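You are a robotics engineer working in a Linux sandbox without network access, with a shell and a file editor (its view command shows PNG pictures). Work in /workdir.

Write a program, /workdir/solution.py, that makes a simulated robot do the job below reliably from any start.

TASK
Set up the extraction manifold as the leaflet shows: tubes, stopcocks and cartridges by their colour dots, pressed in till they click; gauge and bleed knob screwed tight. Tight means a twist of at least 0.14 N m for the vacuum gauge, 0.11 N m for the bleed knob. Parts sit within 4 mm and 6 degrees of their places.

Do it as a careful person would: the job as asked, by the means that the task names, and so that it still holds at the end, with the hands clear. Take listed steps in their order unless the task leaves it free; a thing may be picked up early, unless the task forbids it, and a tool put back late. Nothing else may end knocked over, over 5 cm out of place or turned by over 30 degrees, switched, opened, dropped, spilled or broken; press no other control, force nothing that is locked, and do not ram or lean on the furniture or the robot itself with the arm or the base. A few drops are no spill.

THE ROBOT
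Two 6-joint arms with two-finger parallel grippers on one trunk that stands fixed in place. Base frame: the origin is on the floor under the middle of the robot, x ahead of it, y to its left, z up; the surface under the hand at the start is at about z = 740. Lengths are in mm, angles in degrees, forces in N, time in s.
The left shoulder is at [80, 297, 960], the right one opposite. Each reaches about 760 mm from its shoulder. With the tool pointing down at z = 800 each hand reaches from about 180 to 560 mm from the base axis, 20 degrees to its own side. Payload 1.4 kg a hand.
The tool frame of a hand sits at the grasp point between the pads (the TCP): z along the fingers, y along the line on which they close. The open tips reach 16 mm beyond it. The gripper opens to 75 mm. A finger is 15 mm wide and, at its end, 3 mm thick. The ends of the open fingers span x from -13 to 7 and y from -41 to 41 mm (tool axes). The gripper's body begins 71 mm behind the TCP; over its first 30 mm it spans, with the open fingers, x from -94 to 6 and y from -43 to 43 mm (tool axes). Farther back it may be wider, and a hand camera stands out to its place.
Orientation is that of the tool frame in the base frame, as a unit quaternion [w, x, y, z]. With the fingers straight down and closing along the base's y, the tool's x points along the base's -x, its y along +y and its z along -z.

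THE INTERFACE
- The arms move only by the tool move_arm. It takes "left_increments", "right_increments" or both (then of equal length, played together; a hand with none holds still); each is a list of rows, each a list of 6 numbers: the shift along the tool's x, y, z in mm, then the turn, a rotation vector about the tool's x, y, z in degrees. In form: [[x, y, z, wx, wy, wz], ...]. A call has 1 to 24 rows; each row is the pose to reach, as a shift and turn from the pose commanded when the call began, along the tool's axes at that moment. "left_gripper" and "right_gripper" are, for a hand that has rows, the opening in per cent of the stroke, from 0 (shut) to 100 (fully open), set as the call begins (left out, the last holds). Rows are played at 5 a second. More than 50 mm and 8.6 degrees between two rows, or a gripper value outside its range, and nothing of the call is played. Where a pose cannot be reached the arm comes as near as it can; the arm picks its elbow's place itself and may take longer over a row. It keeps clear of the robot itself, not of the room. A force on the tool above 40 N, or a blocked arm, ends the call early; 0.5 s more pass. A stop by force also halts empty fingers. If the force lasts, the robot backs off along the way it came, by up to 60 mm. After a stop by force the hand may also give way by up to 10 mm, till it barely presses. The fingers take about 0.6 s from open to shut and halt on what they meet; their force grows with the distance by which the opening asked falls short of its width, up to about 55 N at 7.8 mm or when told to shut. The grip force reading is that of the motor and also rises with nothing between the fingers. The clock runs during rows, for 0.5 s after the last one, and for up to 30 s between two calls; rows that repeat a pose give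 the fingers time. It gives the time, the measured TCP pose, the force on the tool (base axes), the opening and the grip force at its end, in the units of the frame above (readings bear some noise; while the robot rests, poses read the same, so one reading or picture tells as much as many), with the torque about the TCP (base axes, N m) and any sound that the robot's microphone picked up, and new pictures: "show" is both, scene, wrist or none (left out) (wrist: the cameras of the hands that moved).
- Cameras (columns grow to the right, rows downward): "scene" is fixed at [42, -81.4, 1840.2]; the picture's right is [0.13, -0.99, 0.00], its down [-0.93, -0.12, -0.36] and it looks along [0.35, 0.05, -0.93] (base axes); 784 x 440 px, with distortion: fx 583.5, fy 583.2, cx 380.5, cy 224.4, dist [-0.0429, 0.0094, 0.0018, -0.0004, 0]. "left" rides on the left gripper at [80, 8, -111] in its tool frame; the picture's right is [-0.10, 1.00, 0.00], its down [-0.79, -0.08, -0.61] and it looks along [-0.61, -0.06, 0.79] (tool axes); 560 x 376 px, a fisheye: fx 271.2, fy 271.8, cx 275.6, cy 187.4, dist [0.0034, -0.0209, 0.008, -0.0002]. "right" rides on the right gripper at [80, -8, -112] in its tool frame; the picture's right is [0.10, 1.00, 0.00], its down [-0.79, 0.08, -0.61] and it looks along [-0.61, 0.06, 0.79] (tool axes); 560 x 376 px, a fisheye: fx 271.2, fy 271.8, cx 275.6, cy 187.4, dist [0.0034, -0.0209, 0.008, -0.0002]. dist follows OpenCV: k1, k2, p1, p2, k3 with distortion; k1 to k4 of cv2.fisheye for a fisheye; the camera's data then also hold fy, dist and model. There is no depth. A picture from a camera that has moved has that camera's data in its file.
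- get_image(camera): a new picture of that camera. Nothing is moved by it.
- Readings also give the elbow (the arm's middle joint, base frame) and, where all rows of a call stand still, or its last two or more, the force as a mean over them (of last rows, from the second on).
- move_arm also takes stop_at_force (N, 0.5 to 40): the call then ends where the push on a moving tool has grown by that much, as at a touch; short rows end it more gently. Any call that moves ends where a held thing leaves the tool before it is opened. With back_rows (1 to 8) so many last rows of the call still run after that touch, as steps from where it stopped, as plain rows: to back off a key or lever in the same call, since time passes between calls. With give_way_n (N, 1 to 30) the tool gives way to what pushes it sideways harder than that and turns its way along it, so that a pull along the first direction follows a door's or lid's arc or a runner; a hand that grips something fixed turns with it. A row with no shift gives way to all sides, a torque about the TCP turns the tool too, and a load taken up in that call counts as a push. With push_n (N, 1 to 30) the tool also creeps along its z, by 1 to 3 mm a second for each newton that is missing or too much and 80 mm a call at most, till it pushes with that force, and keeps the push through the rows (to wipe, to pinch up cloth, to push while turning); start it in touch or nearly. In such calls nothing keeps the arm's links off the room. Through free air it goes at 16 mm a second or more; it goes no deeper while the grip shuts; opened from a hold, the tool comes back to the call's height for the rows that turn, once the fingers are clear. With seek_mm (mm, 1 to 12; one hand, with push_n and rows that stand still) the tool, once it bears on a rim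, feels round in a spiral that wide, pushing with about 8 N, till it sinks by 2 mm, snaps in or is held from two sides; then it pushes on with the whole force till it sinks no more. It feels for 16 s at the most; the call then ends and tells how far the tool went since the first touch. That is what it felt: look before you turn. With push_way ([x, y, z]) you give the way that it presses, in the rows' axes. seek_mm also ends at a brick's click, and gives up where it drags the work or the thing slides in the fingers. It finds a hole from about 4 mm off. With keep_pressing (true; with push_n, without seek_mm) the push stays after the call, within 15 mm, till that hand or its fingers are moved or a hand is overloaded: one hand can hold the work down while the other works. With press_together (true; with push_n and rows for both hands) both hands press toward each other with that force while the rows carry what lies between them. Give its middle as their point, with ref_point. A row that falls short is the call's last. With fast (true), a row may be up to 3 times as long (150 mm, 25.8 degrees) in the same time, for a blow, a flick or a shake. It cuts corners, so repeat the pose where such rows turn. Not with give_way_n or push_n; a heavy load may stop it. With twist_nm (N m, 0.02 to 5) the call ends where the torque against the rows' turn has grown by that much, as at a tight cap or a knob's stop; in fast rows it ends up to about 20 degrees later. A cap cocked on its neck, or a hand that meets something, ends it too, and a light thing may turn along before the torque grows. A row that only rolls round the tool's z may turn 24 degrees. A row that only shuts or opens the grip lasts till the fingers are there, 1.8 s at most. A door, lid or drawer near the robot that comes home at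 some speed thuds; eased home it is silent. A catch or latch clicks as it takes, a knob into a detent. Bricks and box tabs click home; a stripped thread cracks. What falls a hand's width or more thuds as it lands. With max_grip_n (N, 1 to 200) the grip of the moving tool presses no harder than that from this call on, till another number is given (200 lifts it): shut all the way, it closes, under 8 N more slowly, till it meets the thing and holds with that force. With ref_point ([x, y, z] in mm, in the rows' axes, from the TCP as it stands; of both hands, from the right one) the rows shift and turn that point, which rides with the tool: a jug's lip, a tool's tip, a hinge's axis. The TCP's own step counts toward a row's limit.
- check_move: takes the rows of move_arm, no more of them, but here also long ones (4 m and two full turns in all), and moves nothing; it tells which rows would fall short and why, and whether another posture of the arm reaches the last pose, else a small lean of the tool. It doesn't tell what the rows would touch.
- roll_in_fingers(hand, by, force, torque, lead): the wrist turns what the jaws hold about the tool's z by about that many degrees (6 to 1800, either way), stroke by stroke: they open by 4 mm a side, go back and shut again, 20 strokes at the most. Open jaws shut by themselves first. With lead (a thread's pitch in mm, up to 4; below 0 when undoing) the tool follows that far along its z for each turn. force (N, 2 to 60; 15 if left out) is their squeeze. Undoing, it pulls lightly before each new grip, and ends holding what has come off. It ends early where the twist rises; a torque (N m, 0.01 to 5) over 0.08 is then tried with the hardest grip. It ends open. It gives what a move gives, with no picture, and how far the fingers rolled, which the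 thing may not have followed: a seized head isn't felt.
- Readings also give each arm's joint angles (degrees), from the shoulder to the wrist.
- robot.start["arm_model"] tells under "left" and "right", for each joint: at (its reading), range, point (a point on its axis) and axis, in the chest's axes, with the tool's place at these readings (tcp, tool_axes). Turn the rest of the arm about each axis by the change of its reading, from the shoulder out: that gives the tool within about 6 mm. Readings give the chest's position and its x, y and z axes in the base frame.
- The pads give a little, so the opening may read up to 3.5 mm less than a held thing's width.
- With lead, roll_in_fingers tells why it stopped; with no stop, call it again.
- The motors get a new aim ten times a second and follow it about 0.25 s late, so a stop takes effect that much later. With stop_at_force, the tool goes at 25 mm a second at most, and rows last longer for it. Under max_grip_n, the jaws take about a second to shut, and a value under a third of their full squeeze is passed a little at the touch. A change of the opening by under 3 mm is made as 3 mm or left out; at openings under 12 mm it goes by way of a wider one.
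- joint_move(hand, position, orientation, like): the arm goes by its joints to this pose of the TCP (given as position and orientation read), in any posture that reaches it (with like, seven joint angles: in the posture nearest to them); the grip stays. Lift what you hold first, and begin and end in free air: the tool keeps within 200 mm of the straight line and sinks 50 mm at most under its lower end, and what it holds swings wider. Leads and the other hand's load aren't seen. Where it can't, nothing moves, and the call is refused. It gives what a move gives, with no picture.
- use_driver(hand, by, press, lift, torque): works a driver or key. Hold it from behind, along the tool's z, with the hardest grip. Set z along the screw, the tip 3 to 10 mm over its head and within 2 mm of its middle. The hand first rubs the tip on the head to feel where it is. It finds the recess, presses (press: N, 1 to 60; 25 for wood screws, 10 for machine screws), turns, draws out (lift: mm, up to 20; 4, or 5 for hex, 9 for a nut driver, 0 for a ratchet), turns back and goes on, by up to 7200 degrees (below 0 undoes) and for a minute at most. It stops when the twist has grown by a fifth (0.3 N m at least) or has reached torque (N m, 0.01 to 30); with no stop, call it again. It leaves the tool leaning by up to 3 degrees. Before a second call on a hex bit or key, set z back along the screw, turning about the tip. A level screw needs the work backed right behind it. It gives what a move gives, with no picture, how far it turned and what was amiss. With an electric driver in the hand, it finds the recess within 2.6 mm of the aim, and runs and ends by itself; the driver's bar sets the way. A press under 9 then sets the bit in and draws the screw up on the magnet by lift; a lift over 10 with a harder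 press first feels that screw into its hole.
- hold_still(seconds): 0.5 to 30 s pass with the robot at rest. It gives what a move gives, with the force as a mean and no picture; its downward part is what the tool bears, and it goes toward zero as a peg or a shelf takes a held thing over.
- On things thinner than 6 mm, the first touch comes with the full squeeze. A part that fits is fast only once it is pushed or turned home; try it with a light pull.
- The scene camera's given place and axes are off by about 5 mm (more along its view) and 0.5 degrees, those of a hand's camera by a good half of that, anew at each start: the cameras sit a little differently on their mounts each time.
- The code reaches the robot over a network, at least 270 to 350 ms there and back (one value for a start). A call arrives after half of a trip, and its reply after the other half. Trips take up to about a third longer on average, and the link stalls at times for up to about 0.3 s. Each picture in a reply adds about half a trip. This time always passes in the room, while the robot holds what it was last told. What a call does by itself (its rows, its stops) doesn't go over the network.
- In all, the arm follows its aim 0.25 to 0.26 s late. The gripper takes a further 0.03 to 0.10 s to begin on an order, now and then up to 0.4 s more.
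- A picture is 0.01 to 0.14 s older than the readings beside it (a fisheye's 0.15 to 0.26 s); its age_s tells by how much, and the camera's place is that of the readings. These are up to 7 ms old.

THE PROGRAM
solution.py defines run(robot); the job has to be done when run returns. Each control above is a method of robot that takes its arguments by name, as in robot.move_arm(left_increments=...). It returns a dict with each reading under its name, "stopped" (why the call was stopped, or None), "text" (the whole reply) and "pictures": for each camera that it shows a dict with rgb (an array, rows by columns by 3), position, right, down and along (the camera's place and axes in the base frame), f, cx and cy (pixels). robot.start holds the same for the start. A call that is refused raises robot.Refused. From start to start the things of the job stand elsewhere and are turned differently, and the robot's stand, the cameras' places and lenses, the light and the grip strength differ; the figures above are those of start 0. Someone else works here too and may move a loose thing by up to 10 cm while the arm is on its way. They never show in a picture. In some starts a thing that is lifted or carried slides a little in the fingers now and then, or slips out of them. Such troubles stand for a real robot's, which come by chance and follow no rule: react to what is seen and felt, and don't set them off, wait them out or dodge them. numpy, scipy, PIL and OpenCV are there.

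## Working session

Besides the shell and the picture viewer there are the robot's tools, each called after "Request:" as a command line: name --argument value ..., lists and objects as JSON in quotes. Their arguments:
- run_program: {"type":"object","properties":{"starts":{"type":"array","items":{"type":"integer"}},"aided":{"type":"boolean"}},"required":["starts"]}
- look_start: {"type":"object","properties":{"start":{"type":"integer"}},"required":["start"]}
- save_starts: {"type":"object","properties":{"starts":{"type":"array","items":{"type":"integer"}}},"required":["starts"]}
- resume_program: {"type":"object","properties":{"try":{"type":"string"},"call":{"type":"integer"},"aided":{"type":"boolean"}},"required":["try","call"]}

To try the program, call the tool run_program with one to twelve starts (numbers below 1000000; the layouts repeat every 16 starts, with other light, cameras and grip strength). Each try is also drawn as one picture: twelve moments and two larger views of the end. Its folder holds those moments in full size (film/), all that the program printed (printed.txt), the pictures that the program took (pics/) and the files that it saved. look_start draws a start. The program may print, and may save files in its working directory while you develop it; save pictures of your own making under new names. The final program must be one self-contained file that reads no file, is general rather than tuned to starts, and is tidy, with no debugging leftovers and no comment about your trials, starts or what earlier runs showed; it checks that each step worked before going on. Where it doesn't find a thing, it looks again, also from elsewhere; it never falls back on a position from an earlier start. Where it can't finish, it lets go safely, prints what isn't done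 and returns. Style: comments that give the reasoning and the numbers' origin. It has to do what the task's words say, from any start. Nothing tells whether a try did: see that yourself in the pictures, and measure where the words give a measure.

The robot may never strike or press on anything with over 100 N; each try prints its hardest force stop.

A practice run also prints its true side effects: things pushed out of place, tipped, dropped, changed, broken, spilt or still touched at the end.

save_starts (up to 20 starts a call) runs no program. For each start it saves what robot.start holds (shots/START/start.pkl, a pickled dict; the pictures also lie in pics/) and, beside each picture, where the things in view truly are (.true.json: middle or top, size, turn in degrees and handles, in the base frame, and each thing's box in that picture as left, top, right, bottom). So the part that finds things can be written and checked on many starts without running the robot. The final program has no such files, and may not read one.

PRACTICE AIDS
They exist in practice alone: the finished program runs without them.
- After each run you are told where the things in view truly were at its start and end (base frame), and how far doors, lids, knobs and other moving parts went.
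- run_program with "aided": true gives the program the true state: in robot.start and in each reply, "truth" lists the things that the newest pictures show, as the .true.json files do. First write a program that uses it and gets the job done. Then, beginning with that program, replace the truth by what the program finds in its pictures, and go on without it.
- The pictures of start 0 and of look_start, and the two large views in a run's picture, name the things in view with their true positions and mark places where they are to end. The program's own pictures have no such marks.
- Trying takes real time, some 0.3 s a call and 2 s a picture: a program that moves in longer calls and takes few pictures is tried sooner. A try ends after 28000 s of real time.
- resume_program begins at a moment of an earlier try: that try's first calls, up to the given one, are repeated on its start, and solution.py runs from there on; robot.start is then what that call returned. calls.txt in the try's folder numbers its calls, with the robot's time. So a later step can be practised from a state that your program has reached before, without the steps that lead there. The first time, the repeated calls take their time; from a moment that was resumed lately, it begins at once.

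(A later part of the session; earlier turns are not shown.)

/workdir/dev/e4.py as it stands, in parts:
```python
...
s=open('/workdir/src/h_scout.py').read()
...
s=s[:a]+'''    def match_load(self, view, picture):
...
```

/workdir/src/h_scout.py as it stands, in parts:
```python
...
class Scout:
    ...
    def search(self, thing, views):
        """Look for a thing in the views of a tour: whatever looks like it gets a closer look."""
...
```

View /workdir/v/a.png

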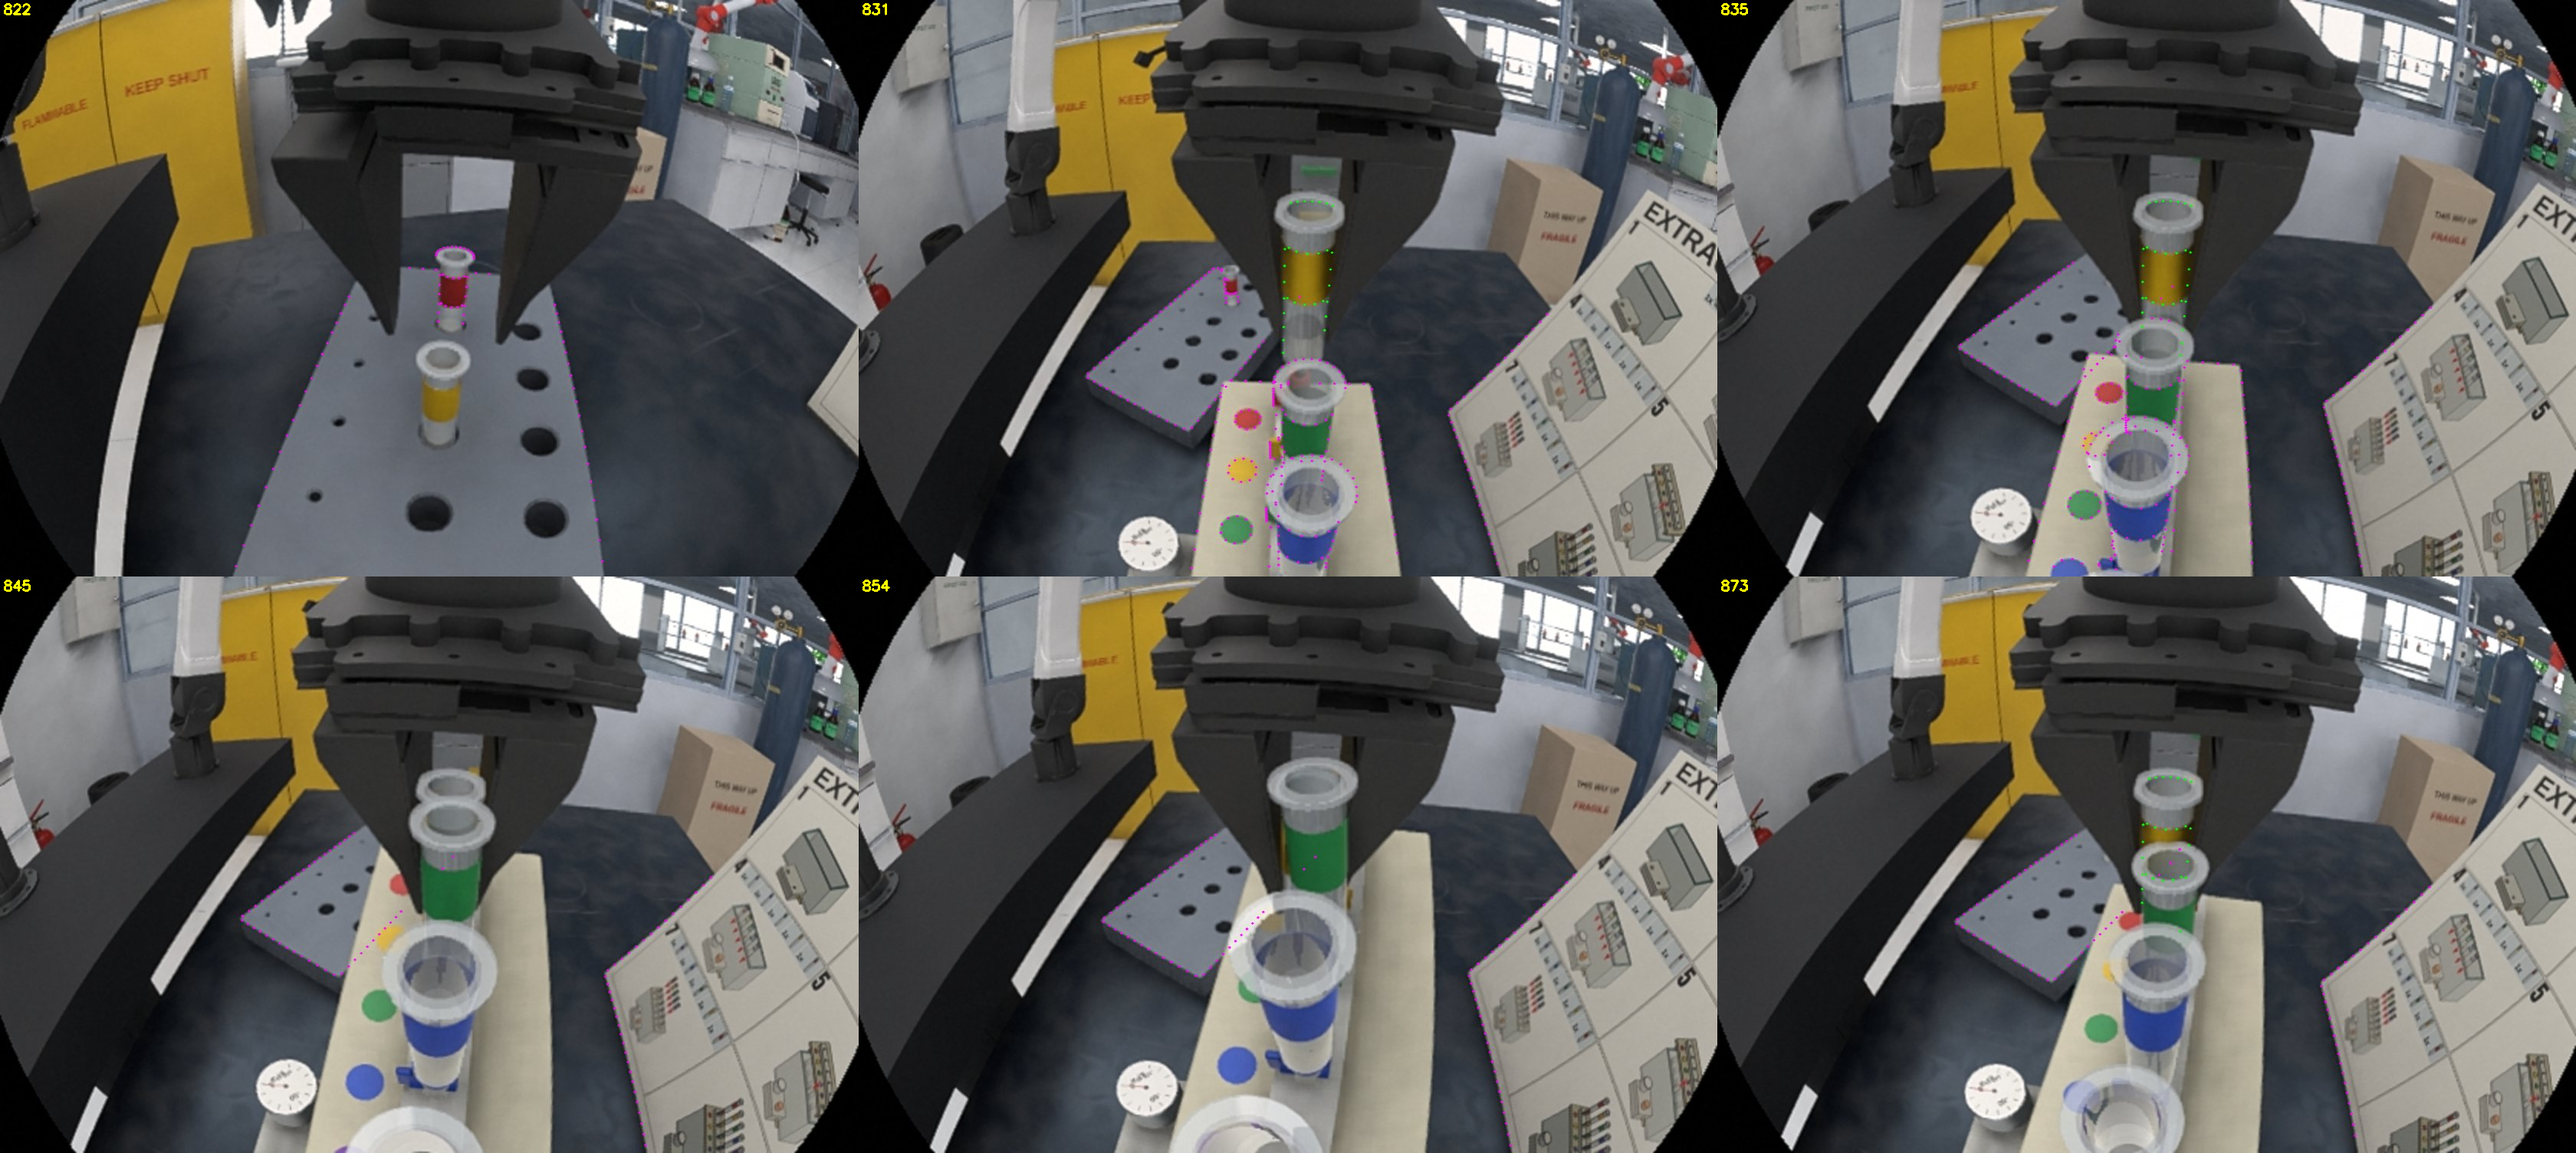

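```bash
cd /workdir; cat src/g_belief.py
```

```text
# ---------------------------------------------------------------- where the hands truly are

class Belief:
    """A Kalman filter over the errors of the arms' readings and of the things' places.

    An arm's error is a row in its tool frame, and the sum of many small causes. The mean and the
    spread of each are those that pictures of fixed things showed.
    """
    CAUSES = np.array(
        # A part that holds only near the posture of the last picture.
        [(0, 0.6)] * 3 + [(0, 0.08)] * 3
        # Offsets of the joints.
        + [(0, 0.8), (0, 0.4), (0, 0.4), (0, 2.3), (0, 1.6), (0, 2.0)]
        # The hand's weight bends the shoulder and two joints of the wrist, and takes up the play of these two.
        + [(0.14, 0.06), (0.35, 0.2), (0.35, 0.4), (0.13, 0.1), (0.13, 0.1)]
        # The shoulder sits a little off and leans back, and each link sits a little off on the one before.
        + [(0, 4), (0, 4), (-2.2, 4), (0, 0.2), (-0.97, 0.45), (0, 0.1)] + ([(0, 0.7)] * 3 + [(0, 0.11)] * 3) * 7)
    MASS_CENTRE = np.array([-OFFSET, 0, -130])

    def __init__(self, world):
        self.world = world
        self.anchors = dict.fromkeys(HANDS, np.zeros(6))
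        sizes = [len(self.CAUSES)] * 2 + [6] * len(world.things)
        ends = np.cumsum(sizes)
        self.slots = {key: np.arange(end - size, end) for key, size, end in zip([*HANDS, *world.things], sizes, ends)}
        self.mean, self.covariance = np.zeros(ends[-1]), np.eye(ends[-1])
        for hand in HANDS:
            self.mean[self.slots[hand]] = np.divide(*self.CAUSES.T)

    def nearness(self, hand, joints):
        return np.exp(-0.5 * (np.linalg.norm(joints - self.anchors[hand]) / 30) ** 2)

    def terms(self, hand, joints):
        """What each cause, at the size of its spread, does to the tool at these joints."""
        frames, slopes = links(hand, joints), joint_slopes(hand, joints)
        down = -frames[6][2, :3]
        weight = np.r_[np.degrees(down), np.cross(self.MASS_CENTRE, down)] @ slopes / 100
        columns = [np.eye(6) * self.nearness(hand, joints), slopes, (slopes * weight)[:, [1, 3, 4]],
                   (slopes * np.tanh(10 * weight))[:, 3:5]]
        for T in inverse(frames[6]) @ np.array([pose(shoulder(hand))] + frames):
            axes = T[:3, :3]
            columns.append(np.block([[axes, np.radians(np.cross(T[:3, 3], axes.T)).T], [0 * axes, axes]]))
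        return np.hstack(columns) * self.CAUSES[:, 1]

    def error(self, hand, joints):
        return from_row(self.terms(hand, joints) @ self.mean[self.slots[hand]])

    def spread(self, key, joints=None):
        """The spread of a thing's row, or of a hand's at these joints."""
        terms = np.eye(6) if joints is None else self.terms(key, joints)
        return np.sqrt(np.diag(terms @ self.covariance[np.ix_(self.slots[key], self.slots[key])] @ terms.T))

    def loosen(self, key, spread, kept=1.0):
        """Add doubt to a thing's place, or to the local part of a hand's; keep a share of the old."""
        slot = self.slots[key][:6]
        self.mean[slot] *= kept
        self.covariance[slot] *= kept
        self.covariance[:, slot] *= kept
        self.covariance[slot, slot] += np.square(spread)

    def arrive(self, hand, joints):
        """Move the local part to a new posture; friction renews a little of it even in the same."""
        kept = 0.8 * self.nearness(hand, joints)
        self.loosen(hand, np.sqrt(1 - kept ** 2), kept)
        self.anchors[hand] = joints

    def learn(self, hand, joints, fit, seen):
        """Take in what a fit says about the hand and the things seen, each with its number in it."""
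        numbers = [0, *seen.values()]
        cells = np.concatenate([6 * k + np.arange(6) for k in numbers])
        spreads = np.concatenate([fit.spreads[k] for k in numbers])
        # Taking the fit's own prior out again leaves what the picture alone has told.
        certainty = np.linalg.inv(fit.covariance[np.ix_(cells, cells)])
        pull, certainty = certainty @ fit.rows.ravel()[cells], certainty - np.eye(len(cells))
        terms = np.zeros((len(cells), len(self.mean)))
        terms[:6, self.slots[hand]] = self.terms(hand, joints)
        for row, thing in enumerate(seen, 1):
            terms[6 * row + np.arange(6), self.slots[thing]] = 1
        terms /= spreads[:, None]
        cross = self.covariance @ terms.T
        gain = cross @ np.linalg.inv(np.eye(len(cells)) + certainty @ terms @ cross)
        self.mean += gain @ pull
        self.covariance -= gain @ certainty @ cross.T
        self.covariance = (self.covariance + self.covariance.T) / 2
        for thing in self.world.placed():
            if thing.seat is None:
                self.world.put(thing, nudged(thing.pose, self.mean[self.slots[thing]] * (1, 1, 1, 1, 1, not thing.is_round())))
            self.mean[self.slots[thing]] = 0


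class View:
    """A hand's picture with the readings that belong to it."""

    def __init__(self, arm, data):
        self.arm, self.data, self.gap = arm, data, arm.gap
        arm.sense(Picture(data).place @ inverse(arm.given_mount))
        self.read, self.joints = arm.trailing(arm.lag) @ arm.read, arm.joints
        self.load, self.hold = arm.load, arm.hold

    @functools.lru_cache(maxsize=2)
    def picture(self):
        picture, view = Picture(self.data), inverse(self.arm.mount)
        for front, side in itertools.product((False, True), (1, -1)):
            finger = (FINGER + (0, self.gap / 2, 0))[(FINGER[:, 0] > 7) | (not front)] * (1, side, 1)
            for part in (finger[finger[:, 2] > -31], finger[finger[:, 2] < -29]):
                picture.hide(apply(view, part), front)
        picture.hide(apply(view, BODY), True)
        return picture

    def tool(self):
        return self.read @ self.arm.belief.error(self.arm.hand, self.joints)

    def camera(self):
        return self.tool() @ self.arm.mount


class Arm:
    """One arm, moved by true poses: what the belief knows of its error is allowed for."""

    def __init__(self, robot, hand, belief):
        self.robot, self.hand, self.belief = robot, hand, belief
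        self.load = self.hold = self.grasp = self.width = self.span = self.doubts = None
        self.refuge, self.heard, self.joints, self.lag = 0.0, '', np.zeros(6), 0.0
        self.note(robot.start)
        self.aim = self.read
        self.mount = self.given_mount = inverse(self.read) @ Picture(robot.start['pictures'][hand]).place

    def sense(self, read):
        """Take in a reading of the pose. No weight loads the first joint, so the arm trails its motor by its play."""
        joints = posture(self.hand, read)
        self.read, self.joints, self.lag = read, joints, np.clip(self.lag + joints[0] - self.joints[0], -PLAY, PLAY)

    def trailing(self, lag):
        return spun(2, -SIDE[self.hand] * lag, shoulder(self.hand)) @ pose(-shoulder(self.hand))

    def note(self, reply):
        quaternion = np.roll(reply[self.hand + '_orientation'], -1)
        self.sense(pose(reply[self.hand + '_position'], Rotation.from_quat(quaternion).as_matrix()))
        self.gap = reply[self.hand + '_finger_gap']
        self.force = np.array(reply[self.hand + '_wrist_force'])
        self.torque = np.array(reply[self.hand + '_ft_torque'])
        self.stopped, self.text = reply.get('stopped'), reply.get('text', '')
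        self.heard += self.text.partition('heard')[2]

    def place(self):
        return self.trailing(self.lag) @ self.read @ self.belief.error(self.hand, self.joints)

    def view(self):
        return View(self, self.robot.get_image(camera=self.hand)['pictures'][self.hand])

    def calibrate(self, views):
        """Find the camera's place on the hand from the open fingers, the one sharp thing in a mean."""
        picture = Picture({**views[0].data, 'rgb': np.mean([view.data['rgb'] for view in views], 0)})
        fit = Fit(picture, pose(), self.given_mount, [0] * 6)
        if fit.add(finger_outline(), pose(), [2.5, 2.5, 3, 0.3, 0.3, 0.3], held=True):
            self.mount = inverse(fit.view(1))

    def play(self, rows, opening=None, **options):
        """One call of move_arm; False if it was stopped. `aim` keeps count of the commanded pose."""
        if opening is not None:
            options[self.hand + '_gripper'] = float(np.clip(100 * opening / STROKE, 0, 100))
        try:
            self.note(self.robot.move_arm(**{self.hand + '_increments': np.round(rows, 3).tolist()}, **options))
        except self.robot.Refused as refusal:
            raise Trouble(f'a move was refused: {refusal}') from refusal
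        short = 'out of reach' in self.text
        if short or self.stopped and 'stop_at_force' not in options:
            self.aim = self.read
        else:
            # A touch leaves the aim on the rows' line, as far as the tool got.
            way, got = rows[-1][:3], to_row(inverse(self.aim) @ self.read)[:3]
            self.aim = self.aim @ from_row(rows[-1] * (np.clip(way @ got / (way @ way + 1e-6), 0, 1) if self.stopped else 1))
        if self.load and self.gap < self.width - PAD_GIVE:
            raise Trouble(f'the {self.lose().name} slipped out')
        if short:
            raise Trouble(f'the {self.hand} arm falls short')
        return not self.stopped

    def follow(self, poses, trust=1.0, wait=False, **options):
        """Go through true poses; False if stopped.

        Friction leaves the hand about 1 mm behind its aim. Going on the same way the lag stays, so
        the rows count from the reading (trust 1); going to and fro they count from the aim (0).
        """
        self.aim = self.aim @ from_row(trust * to_row(inverse(self.aim) @ self.read))
        for first in range(0, len(poses), 23):
            # A first row that stands still lasts until the fingers are there.
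            joints, lag, last = self.joints - self.lag * np.eye(6)[0], self.lag, np.zeros(6)
            rows = [last] * (wait and not first)
            for T in poses[first:first + 23]:
                swing = joints[0]
                for _ in range(2):
                    joints = np.clip(posture(self.hand, T @ inverse(self.belief.error(self.hand, joints))), *RANGES.T)
                # To swing the arm at all, its motor first has to cross the play.
                lag = np.clip(lag + 4 * (joints[0] - swing), -PLAY, PLAY)
                step = to_row(inverse(self.aim @ from_row(last)) @ self.trailing(-lag) @ links(self.hand, joints)[6])
                last = to_row(from_row(last) @ from_row(within_a_row(step)))
                rows.append(last)
            if not self.play(rows, **options):
                return False
        return True

    def line(self, T, step=8.0, **options):
        start = self.place()
        row = to_row(inverse(start) @ T)
        count = int(max(np.linalg.norm(row[:3]), 3 * np.linalg.norm(row[3:])) / step) + 1
        return self.follow([start @ from_row(row * (k + 1) / count) for k in range(count)], **options)

    def swing(self, end, **options):
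        """A straight move of the joints that starts and ends softly."""
        start = posture(self.hand, self.place())
        length, angle = sweep(self.hand, start, end)
        count = int(max(length / 26, angle / 5)) + 3
        shares = (1 - np.cos(np.pi * np.arange(1, count + 1) / count)) / 2
        if not self.follow([links(self.hand, start + (end - start) * share)[6] for share in shares], 0.4, **options):
            raise Trouble(f'the {self.hand} arm was stopped on its way')

    def grip(self, opening, **options):
        self.play(np.zeros((1, 6)), opening, **options)

    def relax(self):
        """Take off what the hand still presses with."""
        if apart(self.aim, self.read)[0] > 2:
            self.follow([self.place()] * int(apart(self.aim, self.read)[1] / 8 + 1), 0)

    def bear(self, force):
        """One step toward pushing the held thing straight down with a force; False if it was stopped.

        The wrist is far softer than the shoulder, so a plain move down would lever the thing sideways.
        Instead each joint makes up most of what its torque lacks for an upright force at the thing's foot.
        """
        back, joints = self.read[:3, :3].T, posture(self.hand, self.aim)
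        wanted = force * back @ EZ
        lack = np.r_[back @ self.force - wanted, 1000 * back @ self.torque - np.cross(self.hold[:3, 3], wanted)]
        joints = np.clip(joints + 0.8 * stretch(self.hand, self.joints, lack), *RANGES.T)
        excess = max(1, *np.divide(apart(self.read, links(self.hand, joints)[6]), OVERREACH))
        joints = self.joints + (joints - self.joints) / excess
        return self.play([within_a_row(to_row(inverse(self.aim) @ links(self.hand, joints)[6]))] * 2)

    def press(self, most, rim=np.inf):
        """Press the held thing down, harder by steps and one more after it has snapped, and ease off. True if it has.

        It is given up on if three light pushes have not got its foot below the height `rim`.
        """
        start, self.heard = (self.place() @ self.hold)[:3, 3], ''
        for force in range(8, most + 1, 3):
            snapped, stopped = 'snap' in self.heard, not self.bear(force)
            # The links bend, so the readings sink by 0.3 to 0.8 mm a newton; more means that it has slid off.
            foot = (self.place() @ self.hold)[:3, 3]
            slid = np.hypot(*(foot - start)[:2]) > 7 + 0.35 * force or start[2] - foot[2] > 10 + 0.8 * force
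            if snapped or stopped or slid or force > 11 and foot[2] + 0.3 * self.force[2] > rim:
                break
        for _ in range(6):
            if self.force[2] > 3:
                self.bear(max(self.force[2] - 14, -2))
        return 'snap' in self.heard

    def take(self, thing, hold, width, span):
        """Note that a thing is in the hand: its pose there, its width between the pads and at its widest."""
        self.load, self.hold, self.grasp, self.width, self.span, self.doubts = thing, hold, hold, width, span, 0
        thing.holder, thing.seat, thing.vouched = self, None, False

    def lose(self):
        """Note that the held thing is no longer in the hand."""
        thing, self.load = self.load, None
        thing.pose, thing.holder, thing.astray = self.place() @ self.hold, None, True
        return thing

    def withdraw(self):
        """Straight up to the height at which the last travel ended, which is in free air."""
        rise, self.refuge = self.refuge - self.place()[2, 3], 0.0
        if rise > 5:
            self.relax()
            self.line(raised(self.place(), rise))
```

```bash
cd /workdir; cat src/h_scout.py; cat dev/t110.py
```

```text
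# ---------------------------------------------------------------- finding things

# The large things, and how well each tells the camera's pose.
LANDMARKS = {'tank': 1.0, 'tray': 1.0, 'rack': 1.0, 'lid': 1.2, 'stand': 0.3, 'leaflet': 0.2}
# The merit that a thing in good view reaches and that other things taken for it do not.
CONVINCING = dict(tank=110, tray=150, rack=105, lid=135, stand=68, leaflet=52,
                  gauge=34, knob=22, cartridge=18, tube=18, stopcock=20, plug=16)
# The survey: rings round the shoulder (radius, lean) and the first joint's angles on each. At 990
# the hand is over all but the leaflet, which stands beyond the outer ring.
TOUR = ((210, 0, (-45, 5, 55)), (310, 5, (45, 15, -15, -45)), (400, 22, (-25, 5, 35)))
PARKED = np.array([-50, *TUCKED])


class Sighting:
    """A place at which a view seems to show a thing."""

    def __init__(self, thing, view, fit, start):
        self.view, self.fit, self.start = view, fit, start
        self.share, self.count = fit.last['share'], fit.last['count']
        # An edge that is found counts for it, one that is missing a little less against it.
        self.merit = self.count * (1.6 - 0.6 / self.share)
        self.pose = nudged(start, fit.change(1))
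        self.middle = apply(self.pose, thing.edges[:, POINT].mean(0))
        eye = apply(inverse(self.pose), view.camera()[:3, 3])
        for surface, colour, merit, cost in COATS.get(thing.kind, ()):
            points = surface[facing(surface, eye), POINT]
            seen = apply(inverse(view.camera()) @ self.pose, points[~screened(points, eye, Solids(thing.solids(pose())))])
            pixels = fit.picture.project(seen[fit.picture.shows(seen)])
            if len(pixels) > 2:
                self.merit += (merit + cost) * fit.picture.is_colour(pixels, colour or thing.colour).mean() - cost
        # Small things roll off large ones, whose dots and parts are what is most often mistaken for them.
        if thing.kind in RESTS and Solids(thing.solids(start)).low[:, 2].min() > BENCH + 12:
            self.merit -= CONVINCING[thing.kind] / 3
        # Between two poses of one thing, missing edges weigh more; and one askew has more freedom to fit.
        self.rank = self.merit * self.share ** 2 * (1 if thing.rests(start) else 0.75)
        # Many sightings are kept, and a prepared picture takes 10 MB.
        del fit.picture


class Scout:
    """Moves the arms through free air and keeps the world up to date from their pictures."""

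    def __init__(self, robot):
        self.world = World()
        self.belief = Belief(self.world)
        self.arms = {hand: Arm(robot, hand, self.belief) for hand in HANDS}
        self.asides = itertools.cycle((0, -14, 8))

    def offer(self, fit, edges, at, spread, screens, least):
        origin = pose(at[:3, 3])
        return fit.add(moved(inverse(origin) @ at, edges), origin, spread, screens=screens, least=least)

    def match(self, view, focus=()):
        """Fit the known things to a view and learn from it. Gives the fit and the things seen."""
        world, belief, hand = self.world, self.belief, view.arm.hand
        belief.arrive(hand, view.joints)
        picture, tool, camera = view.picture(), view.tool(), inverse(view.camera())
        fit = Fit(picture, tool, view.arm.mount, 1.3 * belief.spread(hand, view.joints))
        screens = world.screens(more=view.load.solids(tool @ view.hold, False) if view.load else ())
        shown = {}
        for thing in world.placed():
            points = apply(camera @ thing.pose, thing.edges[:, POINT])
            if thing.seat is None and (thing in focus or thing.kind not in RESTS):
                shown[thing] = (picture.shows(points) & (np.linalg.norm(points, axis=1) < 600)).mean()
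        seen = {}
        # Large things in full view come first: they are hard to mistake, and narrow the search.
        for thing in sorted(shown, key=lambda t: -shown[t] * LANDMARKS.get(t.kind, 0)):
            if shown[thing] > 0.2 or thing in focus and thing.done:
                belief.loosen(thing, np.array([0.2, 0.2, 0, 0, 0, 0.1]) * (thing is not world.tank))
                spread = 1.3 * belief.spread(thing) + (0.4, 0.4, 0.2, 0.1, 0.1, 0.3)
                # The gauge's steel mirrors the bench, so half of its outline may not show. What sits in the tank cannot be far.
                least = 0.43 if thing is world.gauge else 0.5 if thing.done else 0.58
                number = self.offer(fit, world.edges(thing, focus), thing.pose, spread, screens, least)
                if number:
                    seen[thing], thing.missed = number, 0
                elif thing.kind in LANDMARKS and fit.last['share'] < 0.4 and fit.last['shown'] > 0.7 * CONVINCING[thing.kind]:
                    thing.missed += 1
        if seen:
            belief.learn(hand, view.joints, fit, seen)
        if view.load:
            view.arm.doubts = 0 if self.match_load(view, picture) else view.arm.doubts + 1
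        return fit, seen

    def match_load(self, view, picture):
        """See how a thing lies in the hand: between flat pads it can slide, swing about the closing line and roll.

        A large slide is only believed if it explains the picture clearly better than a small one.
        """
        arm, thing, grasp, best, least = view.arm, view.load, view.arm.grasp, None, 0
        # Anything may lie behind a held thing, so its pale parts can as well be the darker side of an edge.
        edges, roll = thing.edges.copy(), 4 if thing.kind == 'stopcock' else 0.7
        edges[edges[:, TINT].min(1) > 0, EITHER] = 1
        # A thing that was gripped askew may or may not have squared itself to the pads.
        askew, square = 1 + 35 * abs(grasp[1, 2]), heading(grasp[[2, 0], 2])
        guesses = [(8 * EZ, 0, (1.2, 0.5, 0.7, askew, 2.5, roll), 0.4), (8 * EZ, 0, (4, 0.5, 4, askew, 8, roll), 0.52)]
        # A cartridge is mostly pinched by its thin flange, about which it can swing far.
        if thing.kind == 'cartridge':
            guesses += [(apply(grasp, 73 * EZ), swing, (2, 0.5, 2, askew + 1, 5, roll), 0.6) for swing in (-12, 12, -24, 24, -36)]
        for pivot, swing, spread, share in guesses:
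            fit = Fit(picture, view.tool(), arm.mount, [0] * 6)
            pads, local = spun(1, square + swing, pivot), inverse(spun(1, square, pivot)) @ grasp
            screens = self.world.screens(more=thing.solids(view.tool() @ pads @ local, False))
            if fit.add(moved(local, edges), pads, spread, True, screens, share, view.gap) and fit.last['count'] > least:
                best, arm.hold = fit, fit.pose(1) @ local
                arm.grasp = arm.hold if least else grasp
            least = max(least, fit.last['count']) if least else 1.25 * fit.last['count'] + 4
        return best

    def sight(self, view, thing, start):
        """Match a thing near a pose in one view. Gives a sighting, or None."""
        world, fit = self.world, Fit(view.picture(), view.tool(), view.arm.mount, [0.1] * 3 + [0.01] * 3)
        # What the camera's pose may be off by shows as a thing that floats or leans.
        doubt = self.belief.spread(view.arm.hand, view.joints) + 3 * (not thing.rests(start))
        spread = [4, 4, 2 + doubt[:3].max(), *[0.5 + doubt[3:].max()] * 2, 8 if thing.kind in RESTS else 2.5]
        screens = world.screens([thing] + world.riders(thing), thing.solids(start, False))
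        return self.offer(fit, world.edges(thing), start, spread, screens, 0.38) and Sighting(thing, view, fit, start)

    def judge(self, views, thing, starts):
        """For each of these poses: how well all the views bear it out, and their sightings, the best first."""
        table = [[self.sight(view, thing, start) for start in starts] for view in views]
        rows = [list(filter(None, row)) for row in zip(*table)]
        return [(sum(s.rank for s in row), sorted(row, key=lambda s: -s.rank)) for row in rows]

    def scan(self, view, thing, area=AREA):
        """Search a view for a thing. Gives sightings, the best first."""
        world, picture, camera = self.world, view.picture(), view.camera()
        others = [s for t in world.placed([thing] + world.riders(thing)) for s in t.solids(clear=t is not world.tank)]
        taken, edges, ground, starts = Solids(others), world.edges(thing), world.ground(area, thing), []
        dotted = thing in (world.rack, world.lid)
        rare = ON_END.get(thing.kind, []) + PROPPED.get(thing.kind, []) if thing.astray else []
        for rest in RESTS.get(thing.kind, [pose()]) + rare:
            if thing.kind in RESTS:
                headings = [0] if thing.kind in SPINNING and abs(rest[2, 2]) > 0.99 else range(0, 360, 9)
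            else:
                headings = range(-135, -45, 2) if thing is world.leaflet else range(0, 360, 4)
            # The gauge shows either its dial or its stem, so each gets candidates of its own.
            for marks in zip(thing.marks()) if thing is world.gauge else [thing.marks()[::1 + dotted]]:
                starts += candidates(picture, camera, edges, marks, rest, ground, taken, headings)
        if dotted and thing.astray:
            starts += candidates_askew(picture, camera, edges, thing.marks())
        sightings = list(filter(None, (self.sight(view, thing, start) for start in starts)))
        # Two things cannot be in one place.
        if thing.kind in VALVE_HOLES and sightings:
            points = skin(others)[:, :3]
            sightings = [s for s in sightings if Solids(thing.solids(s.pose)).distance(points, 0).min() > -6]
        return sorted(sightings, key=lambda sighting: -sighting.rank)

    def accept(self, thing, sighting):
        view, flat = sighting.view, thing.rests(sighting.start)
        self.world.put(thing, sighting.start)
        thing.seat, thing.astray = None, False
        height, lean = (0.3, 0.1) if flat else (2, 3) if thing.kind in RESTS and thing.rests(sighting.start, True) else (10, 5)
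        self.belief.loosen(thing, (40, 40, height, lean, lean, 10), kept=0)
        self.belief.arrive(view.arm.hand, view.joints)
        self.belief.learn(view.arm.hand, view.joints, sighting.fit, {thing: 1})
        thing.depth = 0.0 if flat else self.world.sunk(thing)

    def settle(self, thing, site, spin):
        """Note that a thing now stands at a site. The rack and the lid have play in the tank, so they stay their own."""
        self.world.put(thing, raised(site.place(), -site.slide) @ spin)
        thing.seat, thing.depth, thing.astray = None if thing.kind in LANDMARKS else site.seat, site.depth + site.slide, False
        self.belief.loosen(thing, (1.2, 1.2, 1, 0.1, 0.1, 0.4) if site.seat else (3, 3, 0.3, 0.1, 0.1, 3), kept=0)

    def travel(self, arm, end, opening=None):
        """Move an arm to a posture or a pose, after the other one has got out of the way."""
        for other in self.arms.values():
            if other is not arm and np.abs(other.joints - PARKED).max() > 10 and end is not PARKED:
                self.travel(other, PARKED)
        end = posture(arm.hand, end) if end.ndim == 2 else end
        opening = None if arm.load else opening
        load = (skin(arm.load.solids(arm.hold)), harm_of_a_fall(self.world, arm.load, arm.hold)) if arm.load else ()
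        way = find_way(arm.hand, posture(arm.hand, arm.place()), end, arm.gap, self.world.obstacles(), opening, *load)
        arm.refuge = 0.0
        for k, joints in enumerate(way[1:], 2):
            arm.swing(joints, opening=opening if k == len(way) else None)
        arm.refuge = arm.place()[2, 3]

    def tour(self, move):
        """Pictures of the whole bench from both hands; each tour takes them from other places than the last."""
        views, aside = [], next(self.asides)
        for arm in (self.arms['right'], self.arms['left']):
            for radius, lean, swings in TOUR:
                for swing in swings:
                    joints = posture(arm.hand, tool_pose(shoulder(arm.hand) + (radius, 0, 30), 0, lean))
                    move(arm, np.r_[swing + aside, joints[1:]], opening=STROKE)
                    views.append(arm.view())
            move(arm, PARKED)
        return views

    def look_at(self, point, skip=0):
        """Point a hand at a spot from close by; `skip` passes over the views that were best."""
        options, solids, screens = [], self.world.obstacles(more=self.world.fallen()), self.world.screens()
        glass = Solids(self.world.tank.solids() if self.world.tank.pose is not None else [])
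        for hand, aside, lean, distance in itertools.product(HANDS, range(-90, 91, 30), (0, 20, 40), (100, 150, 220)):
            T = tool_pose(point, heading(point - shoulder(hand)) + aside, lean) @ pose((0, 0, -distance))
            joints, eye = posture(hand, T), apply(T, self.arms[hand].mount[:3, 3])
            if leeway(joints).min() > 5 and clearance(hand, joints, STROKE, solids) > 20:
                hidden = [screened(point[None], eye, some, 0, 25)[0] for some in (screens, glass)]
                options.append((strain(joints) + distance / 25 + abs(lean - 25) / 15 + 20 * hidden[0] + 3 * hidden[1], hand, T, eye))
        chosen = []
        for _, hand, T, eye in sorted(options, key=lambda option: option[0]):
            if all(angle_between(eye - point, other - point) > 18 for _, _, other in chosen):
                chosen.append((hand, T, eye))
        if len(chosen) <= skip:
            raise Trouble('no hand can look there')
        hand, T, _ = chosen[skip]
        self.travel(self.arms[hand], T, STROKE)
        return self.arms[hand].view()

    def inspect(self, thing, point, radius):
        """Look for a thing round a spot from close by, and take it into the world if it is there.

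        From one side a small thing can look the same in two poses, so unless one pose stands out,
        there are more views and each pose is judged by all of them.
        """
        area = [(max(middle - radius, low), min(middle + radius, high)) for middle, (low, high) in zip(point, AREA)]
        point = np.array([*point[:2], BENCH + (20 if thing.kind in RESTS else 80)])
        views, starts, need = [], [], CONVINCING[thing.kind]
        for skip in range(4 if thing.astray else 3):
            try:
                views.append(self.look_at(point, skip))
            except Trouble:
                continue
            self.match(views[-1])
            starts += [sighting.start for sighting in self.scan(views[-1], thing, area)[:6]]
            verdicts = self.judge(views, thing, starts)
            rank, row = max(verdicts, key=lambda verdict: verdict[0], default=(0, []))
            merit = sum(sorted(s.merit for s in row)[-2:])
            if merit > need / 2:
                best, point = row[0], row[0].middle
                plain = best.share > 0.78 and all(other < 0.6 * rank or max(apart(rival[0].pose, best.pose)) < 20
                                                  for other, rival in verdicts if rival)
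                if merit > (1 if plain else 1.4) * need and (plain or len(views) > 1):
                    self.accept(thing, best)
                    for view in views:
                        self.match(view, [thing])
                    return True
            elif skip and not thing.astray:
                break
        return False

    def search(self, thing, views):
        """Look for a thing in the views of a tour: whatever looks like it gets a closer look."""
        doubtful, tried = [], []

        def holds(sighting):
            if any(np.linalg.norm(sighting.middle - other) < 25 for other in tried):
                return False
            tried.append(sighting.middle)
            return self.inspect(thing, sighting.middle, 50 if thing.kind in RESTS else 170)

        def support(sighting):
            return sum(s.merit ** 2 for s in doubtful if np.linalg.norm(s.middle - sighting.middle) < 12)

        for view in views:
            for sighting in self.scan(view, thing)[:2]:
                if sighting.merit >= 0.8 * CONVINCING[thing.kind] and sighting.share > 0.75 and holds(sighting):
                    return True
                doubtful.append(sighting)
        return any(len(tried) < 8 and holds(sighting) for sighting in sorted(doubtful, key=support, reverse=True))

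    def find(self, thing, views=()):
        """Find a thing in the views that there are, or else in those of a new tour."""
        if not self.search(thing, views):
            views = self.tour(self.travel)
            for view in views:
                self.match(view)
            if not self.search(thing, views):
                raise Impasse(f'the {thing.name} is not to be seen')

    def confirm(self, arm, thing):
        """Check from the hand's picture that a thing, or the one that it stands in, has not been moved."""
        loose = thing if thing.seat is None else thing.seat
        seen = self.match(arm.view(), [thing])[1]
        if not (loose in seen or loose.depth or loose.vouched):
            before, loose.astray = loose.pose, True
            self.relocate(loose)
            # Found at the same place, it is only hard to see from here.
            loose.vouched = apart(before, loose.pose)[0] < 6
            raise Trouble(f'the {loose.name} was not seen where it had been')

    def stands_in(self, site):
        """Whether a picture shows the site's thing standing there; if so it is noted, turned as it is seen."""
        thing = site.thing
        top = site.own.high.max(0) * EZ + site.at[:3, 3] * (1, 1, 0)
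        view = self.look_at(top)
        screens = self.world.screens(more=thing.solids(site.place(), False))
        edges = thing.edges[np.hypot(*thing.edges[:, :2].T) < 8] if thing.kind == 'stopcock' else thing.edges
        if not self.offer(self.match(view)[0], edges, site.place(), (1, 1, 2, 2, 2, 2), screens, 0.6):
            return False
        angle = self.lever_angle(site, [view, self.look_at(top, 1)]) if thing.kind == 'stopcock' else 0
        self.settle(thing, site, spun(2, angle))
        return True

    def lever_angle(self, site, views):
        """How far a stopcock is turned in its site. The views refine each guess, every one as far as it is sure."""
        thing, guesses = site.thing, np.arange(0, 360, 12)
        edges = np.vstack([thing.edges, lever_outline(thing.colour)])
        merit, pull, certainty = np.zeros((3, len(guesses)))
        for view in views:
            self.match(view)
            screens = self.world.screens([thing], thing.solids(site.place())[:1])
            for k, guess in enumerate(guesses):
                fit = Fit(view.picture(), view.tool(), view.arm.mount, [0.1] * 3 + [0.01] * 3)
                if self.offer(fit, edges, site.place() @ spun(2, guess), (2, 2, 2, 1.5, 1.5, 12), screens, 0.4):
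                    merit[k] += 1.3 * fit.last['count'] - 0.3 * fit.last['shown']
                    pull[k] += fit.change(1)[5] / fit.covariance[-1, -1]
                    certainty[k] += 1 / fit.covariance[-1, -1] - 1
        return (guesses + pull / (1 + certainty))[merit.argmax()]

    def relocate(self, thing, sites=()):
        """Find a thing again: in a hole that it may have dropped into, near its last place, or anywhere."""
        middle = apply(thing.pose, thing.edges[:, POINT].mean(0))
        for arm in self.arms.values():
            arm.withdraw()
        holes = [site for site in [*sites, *free_holes(self.world, thing)]
                 if site.seat and not site.slide and np.hypot(*(thing.pose - site.at)[:2, 3]) < 17]
        if holes and self.stands_in(holes[0]):
            return
        if not self.inspect(thing, middle, 140 if thing.kind in RESTS else 250):
            self.find(thing)

    def catch_up(self):
        """Find large things again that two pictures in a row should have shown: someone may have moved them."""
        for thing in self.world.placed():
            if thing.missed > 1 and not thing.depth and thing is not self.world.leaflet:
                self.inspect(thing, thing.pose[:3, 3], 250)
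                # If it is only hard to see, this is not to happen after every other picture.
                thing.missed = -6

    def read_tray(self, views):
        """Tell by their bands' colours which parts stand in which holes of the tray."""
        world = self.world
        holes = [(kind, world.tray.pose @ pose((x, y, z))) for kind, (y, z, _) in TRAY_ROWS.items() for x in TRAY_X]
        screens = world.screens(more=[s for kind, T in holes for s in Thing(kind).solids(T)])
        votes, counts = np.zeros((len(holes), len(COLOURS))), np.full(len(holes), 1e-6)
        for view in views:
            picture, camera = view.picture(), view.camera()
            for k, (kind, T) in enumerate(holes):
                radius, low, high = BANDS[kind]
                toward = heading(camera[:3, 3] - T[:3, 3])
                band = np.array([T[:3, 3] + turn(2, toward + side) @ (radius, 0, z)
                                 for side in (-35, 0, 35) for z in np.linspace(low + 2, high - 2, 4)])
                seen = apply(inverse(camera), band[~screened(band, camera[:3, 3], screens)])
                seen = seen[picture.shows(seen) & (np.linalg.norm(seen, axis=1) < 450)]
                votes[k] += [picture.is_colour(picture.project(seen), colour).sum() for colour in COLOURS]
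                counts[k] += len(seen)
        shares = votes / counts[:, None]
        for row, kind in enumerate(TRAY_ROWS):
            table = shares[6 * row:6 * row + 6].T
            for part, colour, hole in zip(world.parts[kind], *linear_sum_assignment(-table)):
                part.paint(COLOURS[colour])
                if table[colour, hole] > 0.3:
                    part.pose, part.seat = holes[6 * row + hole][1], world.tray
        world.plug.pose, world.plug.seat = holes[12 + shares[12:].max(1).argmin()][1], world.tray
        for part in world.riders(world.tray):
            part.depth = TRAY_TOP - (part.pose - world.tray.pose)[2, 3]
        world.stocked = True

    def find_leaflet(self, views):
        """In one view any long pale edge can pass for the leaflet's, so all views vote."""
        leaflet = self.world.leaflet
        sightings = sorted((s for view in views for s in self.scan(view, leaflet)[:2]), key=lambda s: -s.merit)
        if sightings:
            verdicts = self.judge(views, leaflet, [s.start for s in sightings[:12]])
            self.accept(leaflet, max(verdicts, key=lambda verdict: verdict[0])[1][0])

    def survey(self):
        world = self.world
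        self.arms['left'].swing(PARKED)
        views = self.tour(lambda arm, joints, **options: arm.swing(joints, **options))
        for arm in self.arms.values():
            arm.calibrate([view for view in views if view.arm is arm])
        large = [world.tank, world.tray, world.rack, world.lid, world.stand]
        for view in views:
            self.match(view)
            for thing in large:
                for sighting in self.scan(view, thing)[:1] if thing.pose is None else ():
                    if sighting.merit >= CONVINCING[thing.kind] and sighting.share > 0.8:
                        self.accept(thing, sighting)
        self.find_leaflet(views)
        for view in views:
            self.match(view)
        for thing in large:
            if thing.pose is None:
                self.find(thing, views)
        close = self.look_at(apply(world.tray.pose, (0, -10, 100)))
        self.match(close)
        self.read_tray(views + [close])
        for thing in world.things:
            if thing.pose is None:
                self.find(thing, views)
        world.mark_borders()
# per put: number of tries
import glob,re,sys,collections
for f in sorted(glob.glob(f'/workdir/runs/{sys.argv[1]}*/trace.txt')):
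    L=open(f).read().split('\n'); on=None; out=[]
    for l in L:
        m=re.search(r'>> put (.*?)@(\w+)',l)
        if m: on=m.group(1)+'@'+m.group(2); n=0; k=l.split()[0]
        elif on and '] look' in l: n+=1
        elif on and ('>> release' in l or 'TROUBLE' in l):
            if n>2: out.append(f'{k}] {on} {n-1}')
            on=None
    print(f.split('/')[3],'; '.join(out))
```

```bash
cd /workdir/dev; grep -m3 -A12 ">> put .*cartridge@lid" ../runs/039_start151/trace.txt | head -16 | cut -c1-260
cat > t140.py <<'E'
# lid puts: held shift, tries, press drift
import glob,re,sys,numpy as np
def arr(s): return np.array([float(x) for x in s.split()])
rows=[]
for run in sys.argv[1:]:
  for f in sorted(glob.glob(f'/workdir/runs/{run}*/trace.txt')):
    L=open(f).read().split('\n'); on=None
    for l in L:
        m=re.search(r'>> put (.*?)@(\w+)',l)
        if m:
            on=m.group(1) if m.group(2)=='lid' else None; n=0; k=re.search(r'\d+',l).group(0); held=np.zeros(6); gaps=[]; nolid=0
        elif on and '] look' in l:
            n+=1; nolid+=' lid:' not in l
            m=re.search(r'HELD \[([^\]]*)\]',l)
            if m and n<=3: held+=arr(m.group(1))
        elif on and ('>> release' in l or 'TROUBLE' in l):
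            rows.append((f.split('/')[3],k,on,n,held,gaps[-1] if gaps else 0,nolid,'TROUBLE' in l)); on=None
        elif on:
            m=re.search(r'gap ([\d.]+)',l)
            if m: gaps.append(float(m.group(1)))
print(len(rows), sum('cartridge' in r[2] for r in rows))
for r in rows:
    if (r[3]>2 or np.linalg.norm(r[4][:3])>3.5 or r[6]) and r[0]!='039_start151' or r[0]=='039_start151' and int(r[1])<900 and r[3]>2:
        print(r[0],r[1],r[2],'looks',r[3],np.round(r[4],1),'gap',r[5],'nolid',r[6],'T' if r[7] else '')
E
python t140.py 026 027 034 036 039
```

```text
[724 2693s] >> put purple cartridge@lid[54.  0. 62.]
[725 2703s] l 15 d [ 197.7 -235.9   18. ] err [ 0.6 -0.4  1.2] 0.0 at [555.9  38.6 849.6] F [-1.8  0.8 -0.2] T [ 1 -1  1] gap 18.2 
[726 2708s] l 12 d [ -98.1 -167.4  158.7] err [ 1.6  0.8 -2. ] 0.1 at [ 457.2 -126.6 1006.3] F [-1.3  1.3 -0.6] T [-3 -3  3] gap 18.2 
[727 2712s] l 6 d [-59.5 -58.7 -20.3] err [-1.1  0.1  1.7] 0.3 at [ 397.8 -183.9  985.1] F [ 1.8 -1.5  0.1] T [-1 -1  0] gap 18.2 
[728 2715s] look l d [-0.4  0.1 -0.1  0.   0.1 -0. ] sp [0.6 0.9 0.8] lid:101/75 leaflet:27/87 stand:22/100 HELD [-0.2 -0.5  0.  -0.4 -0.4  0. ] 31 0.62
[729 2720s] l 4 d [  2.1  -0.  -13.3] err [ 0.5  0.3 -2. ] 0.2 at [ 399.8 -183.5  971.4] F [ 1.9 -2.1  0.4] T [-1  1  1] gap 18.2 
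[730 2722s] look l d [ 0.4 -0.2  0.3 -0.   0.1  0. ] sp [0.6 0.9 0.7] lid:124/71 stand:23/100 HELD [-0.  -0.5  0.2 -0.3  0.1  0. ] 29 0.58
[730 2722s] offset [-0.   0.6 17.2]
[731 2726s] l 2 d [ 0.4 -1.2 -2.2] err [ 0.4 -0.5  1.4] 0.2 at [ 399.7 -184.7  968.1] F [ 0.7 -0.6  0.4] T [ 0 -2  1] gap 18.2 {'stop_at_force': 8}
[732 2731s] l 2 d [-0.1  0.3 -4.3] err [ 0.3 -0.2 -0.4] 0.2 at [ 399.6 -184.4  963.8] F [ 0.6 -1.4 -0.6] T [ 2 -1 -4] gap 18.2 {'stop_at_force': 8}
[732 2731s] offset [ 0.3 -0.4 10.6]
[733 2738s] l 5 d [ 0.   0.4 -3.7] err [0.3 0.3 2.9] 0.3 at [ 399.6 -184.   960.1] F [-0.5  0.3  4.5] T [ 7  5 -2] gap 18.2 
[734 2743s] l 2 d [-0.3  0.2 -1.4] err [ 5.7 -6.1 10.9] 2.7 at [ 399.4 -183.7  958.7] F [-0.1  0.6  3.1] T [-4  1 -1] gap 18.2 
--
[759 2841s] >> put blue cartridge@lid[18.  0. 62.]
[760 2850s] r 14 d [  69.6 -207.9  173.2] err [ 0.5  0.8 -0.2] 0.3 at [ 348.   -85.2 1010. ] F [-0.1  0.4  0.2] T [-1  0  1] gap 17.4 
628 284
026_start49 531 blue stopcock looks 5 [-2.8 -0.6 -0.8 -0.5  1.8 11.8] gap 10.3 nolid 0 
026_start51 486 purple stopcock looks 2 [-0.1  0.  -1.   0.1 -1.3  0.7] gap 10.3 nolid 1 
026_start51 678 blue cartridge looks 2 [ 4.  -1.6 -2.  -4.  -0.4  0. ] gap 18.0 nolid 0 
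026_start51 739 yellow cartridge looks 2 [-1.5 -1.6 -3.3 -1.4 -1.2  0. ] gap 18.4 nolid 0 
026_start52 622 green stopcock looks 3 [ 0.   0.3 -0.1  0.4 -0.6  1.1] gap 10.5 nolid 0 
026_start56 634 purple cartridge looks 2 [ 0.2  0.3  0.1  0.4 -2.2  0. ] gap 19.0 nolid 2 
026_start56 703 green cartridge looks 2 [ 0.1  0.7  0.4  2.3 -2.3  0. ] gap 18.4 nolid 2 
026_start60 590 red stopcock looks 2 [-3.7 -0.3 -2.  -0.2 -2.3  1.4] gap 10.2 nolid 0 
026_start61 705 green cartridge looks 3 [-1.3 -1.  -0.6 -2.6 -5.4  0. ] gap 17.8 nolid 0 
026_start62 476 blue stopcock looks 3 [-0.8  0.1 -1.2  0.1 -1.2  0.7] gap 10.3 nolid 0 
027_start66 462 blue stopcock looks 3 [ 0.8  0.2  1.4  0.6 -0.8 -2.6] gap 10.2 nolid 0 
027_start67 574 blue stopcock looks 3 [-0.5  0.2 -0.8  0.3 -1.5  0.2] gap 10.4 nolid 0 
027_start67 617 green stopcock looks 3 [-0.2  0.   0.3  0.3 -1.6  0.5] gap 10.3 nolid 0 
027_start67 659 yellow stopcock looks 5 [-1.3 -0.3 -0.6  0.6 -1.8  0.8] gap 10.3 nolid 0 
027_start67 721 red stopcock looks 5 [-1.   0.  -0.6  0.5 -0.6 -1.3] gap 10.3 nolid 0 
027_start70 500 blue stopcock looks 3 [-1.1 -0.2 -1.   0.3  0.6 -7.6] gap 10.2 nolid 0 
027_start72 672 purple cartridge looks 2 [ 0.8  0.1  0.6  0.6 -1.3  0. ] gap 19.2 nolid 2 
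034_start101 611 plug looks 5 [-0.6 -0.5  0.  -0.3  2.7  0. ] gap 11.3 nolid 0 
034_start103 542 plug looks 2 [3.8 0.2 1.  0.3 2.4 0. ] gap 11.6 nolid 0 
034_start103 828 yellow cartridge looks 2 [ 2.5  0.6  2.5 -0.3  1.5  0. ] gap 17.3 nolid 0 
034_start104 646 purple cartridge looks 2 [ 0.   0.   0.6 -0.6 -2.2  0. ] gap 19.0 nolid 2 
034_start105 708 blue cartridge looks 2 [ 3.9  0.1 -1.2  1.1 -0.9  0. ] gap 18.1 nolid 0 
034_start111 864 purple cartridge looks 2 [ 2.5 -0.2  3.2 -0.9  1.3  0. ] gap 17.4 nolid 0 
036_start102 674 purple cartridge looks 2 [ 4.5  0.  -0.6 -0.5  0.3  0. ] gap 18.5 nolid 0 
036_start102 739 green cartridge looks 2 [ 3.6 -0.2 -0.6  0.3  1.8  0. ] gap 17.8 nolid 0 
036_start107 750 red cartridge looks 3 [-1.8 -1.4  2.6 -1.1  1.9  0. ] gap 18.0 nolid 0 
036_start116 495 purple stopcock looks 6 [-2.6 -1.9  0.2 -1.3 -0.1 20.5] gap 10.6 nolid 0 
036_start116 649 red stopcock looks 3 [-1.9  0.3 -1.3  0.3 -2.2  0.1] gap 10.3 nolid 0 
036_start120 587 purple cartridge looks 2 [-0.3  0.1  0.2 -0.7 -1.9  0. ] gap 19.0 nolid 2 
036_start121 421 purple stopcock looks 2 [ 3.8 -0.2  2.2 -0.4  0.4  2.1] gap 10.5 nolid 0 
036_start122 703 red cartridge looks 2 [ 0.  -0.9  4.1 -0.9  0.   0. ] gap 18.4 nolid 0 
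036_start126 553 plug looks 2 [ 2.8  0.2  2.6  0.2 -0.8  0. ] gap 11.7 nolid 0 
036_start126 771 red stopcock looks 3 [ 2.  -0.3  1.   0.6  0.5  1.4] gap 10.3 nolid 0 
036_start136 589 purple cartridge looks 11 [ 0.   0.1 -0.2 -2.5 -4.6  0. ] gap 18.3 nolid 11 T
036_start136 736 purple cartridge looks 11 [0. 0. 0. 0. 0. 0.] gap 19.5 nolid 0 T
039_start137 467 blue stopcock looks 2 [-3.2 -0.2 -2.8  0.6 -1.3 -6.9] gap 10.2 nolid 0 
039_start137 714 red cartridge looks 3 [0.5 0.8 2.9 1.8 0.3 0. ] gap 17.3 nolid 0 
039_start138 578 purple cartridge looks 6 [ -8.2   0.  -15.5   0.2   6.7   0. ] gap 17.5 nolid 0 
039_start140 463 purple stopcock looks 2 [ 3.  -0.2  2.1 -0.1  1.7 -0.9] gap 10.4 nolid 0 
039_start142 625 blue cartridge looks 6 [-0.3 -0.7  1.2 -1.  -0.9  0. ] gap 18.3 nolid 0 T
039_start143 745 blue stopcock looks 2 [-3.9 -0.6 -2.3  0.2 -2.4 -3.7] gap 10.2 nolid 0 
039_start143 879 purple cartridge looks 2 [ 2.  -0.7  4.2 -2.7 10.   0. ] gap 17.5 nolid 0 
039_start147 615 yellow stopcock looks 4 [ 1.6 -0.3  1.8  0.6  1.3  0.5] gap 10.5 nolid 0 
039_start147 697 purple cartridge looks 4 [ 0.1 -0.1 -2.2  1.1 -0.9  0. ] gap 17.2 nolid 0 
039_start151 827 yellow cartridge looks 12 [ 3.2  0.4  7.2 -0.2 -2.1  0. ] gap 14.6 nolid 9 T
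```

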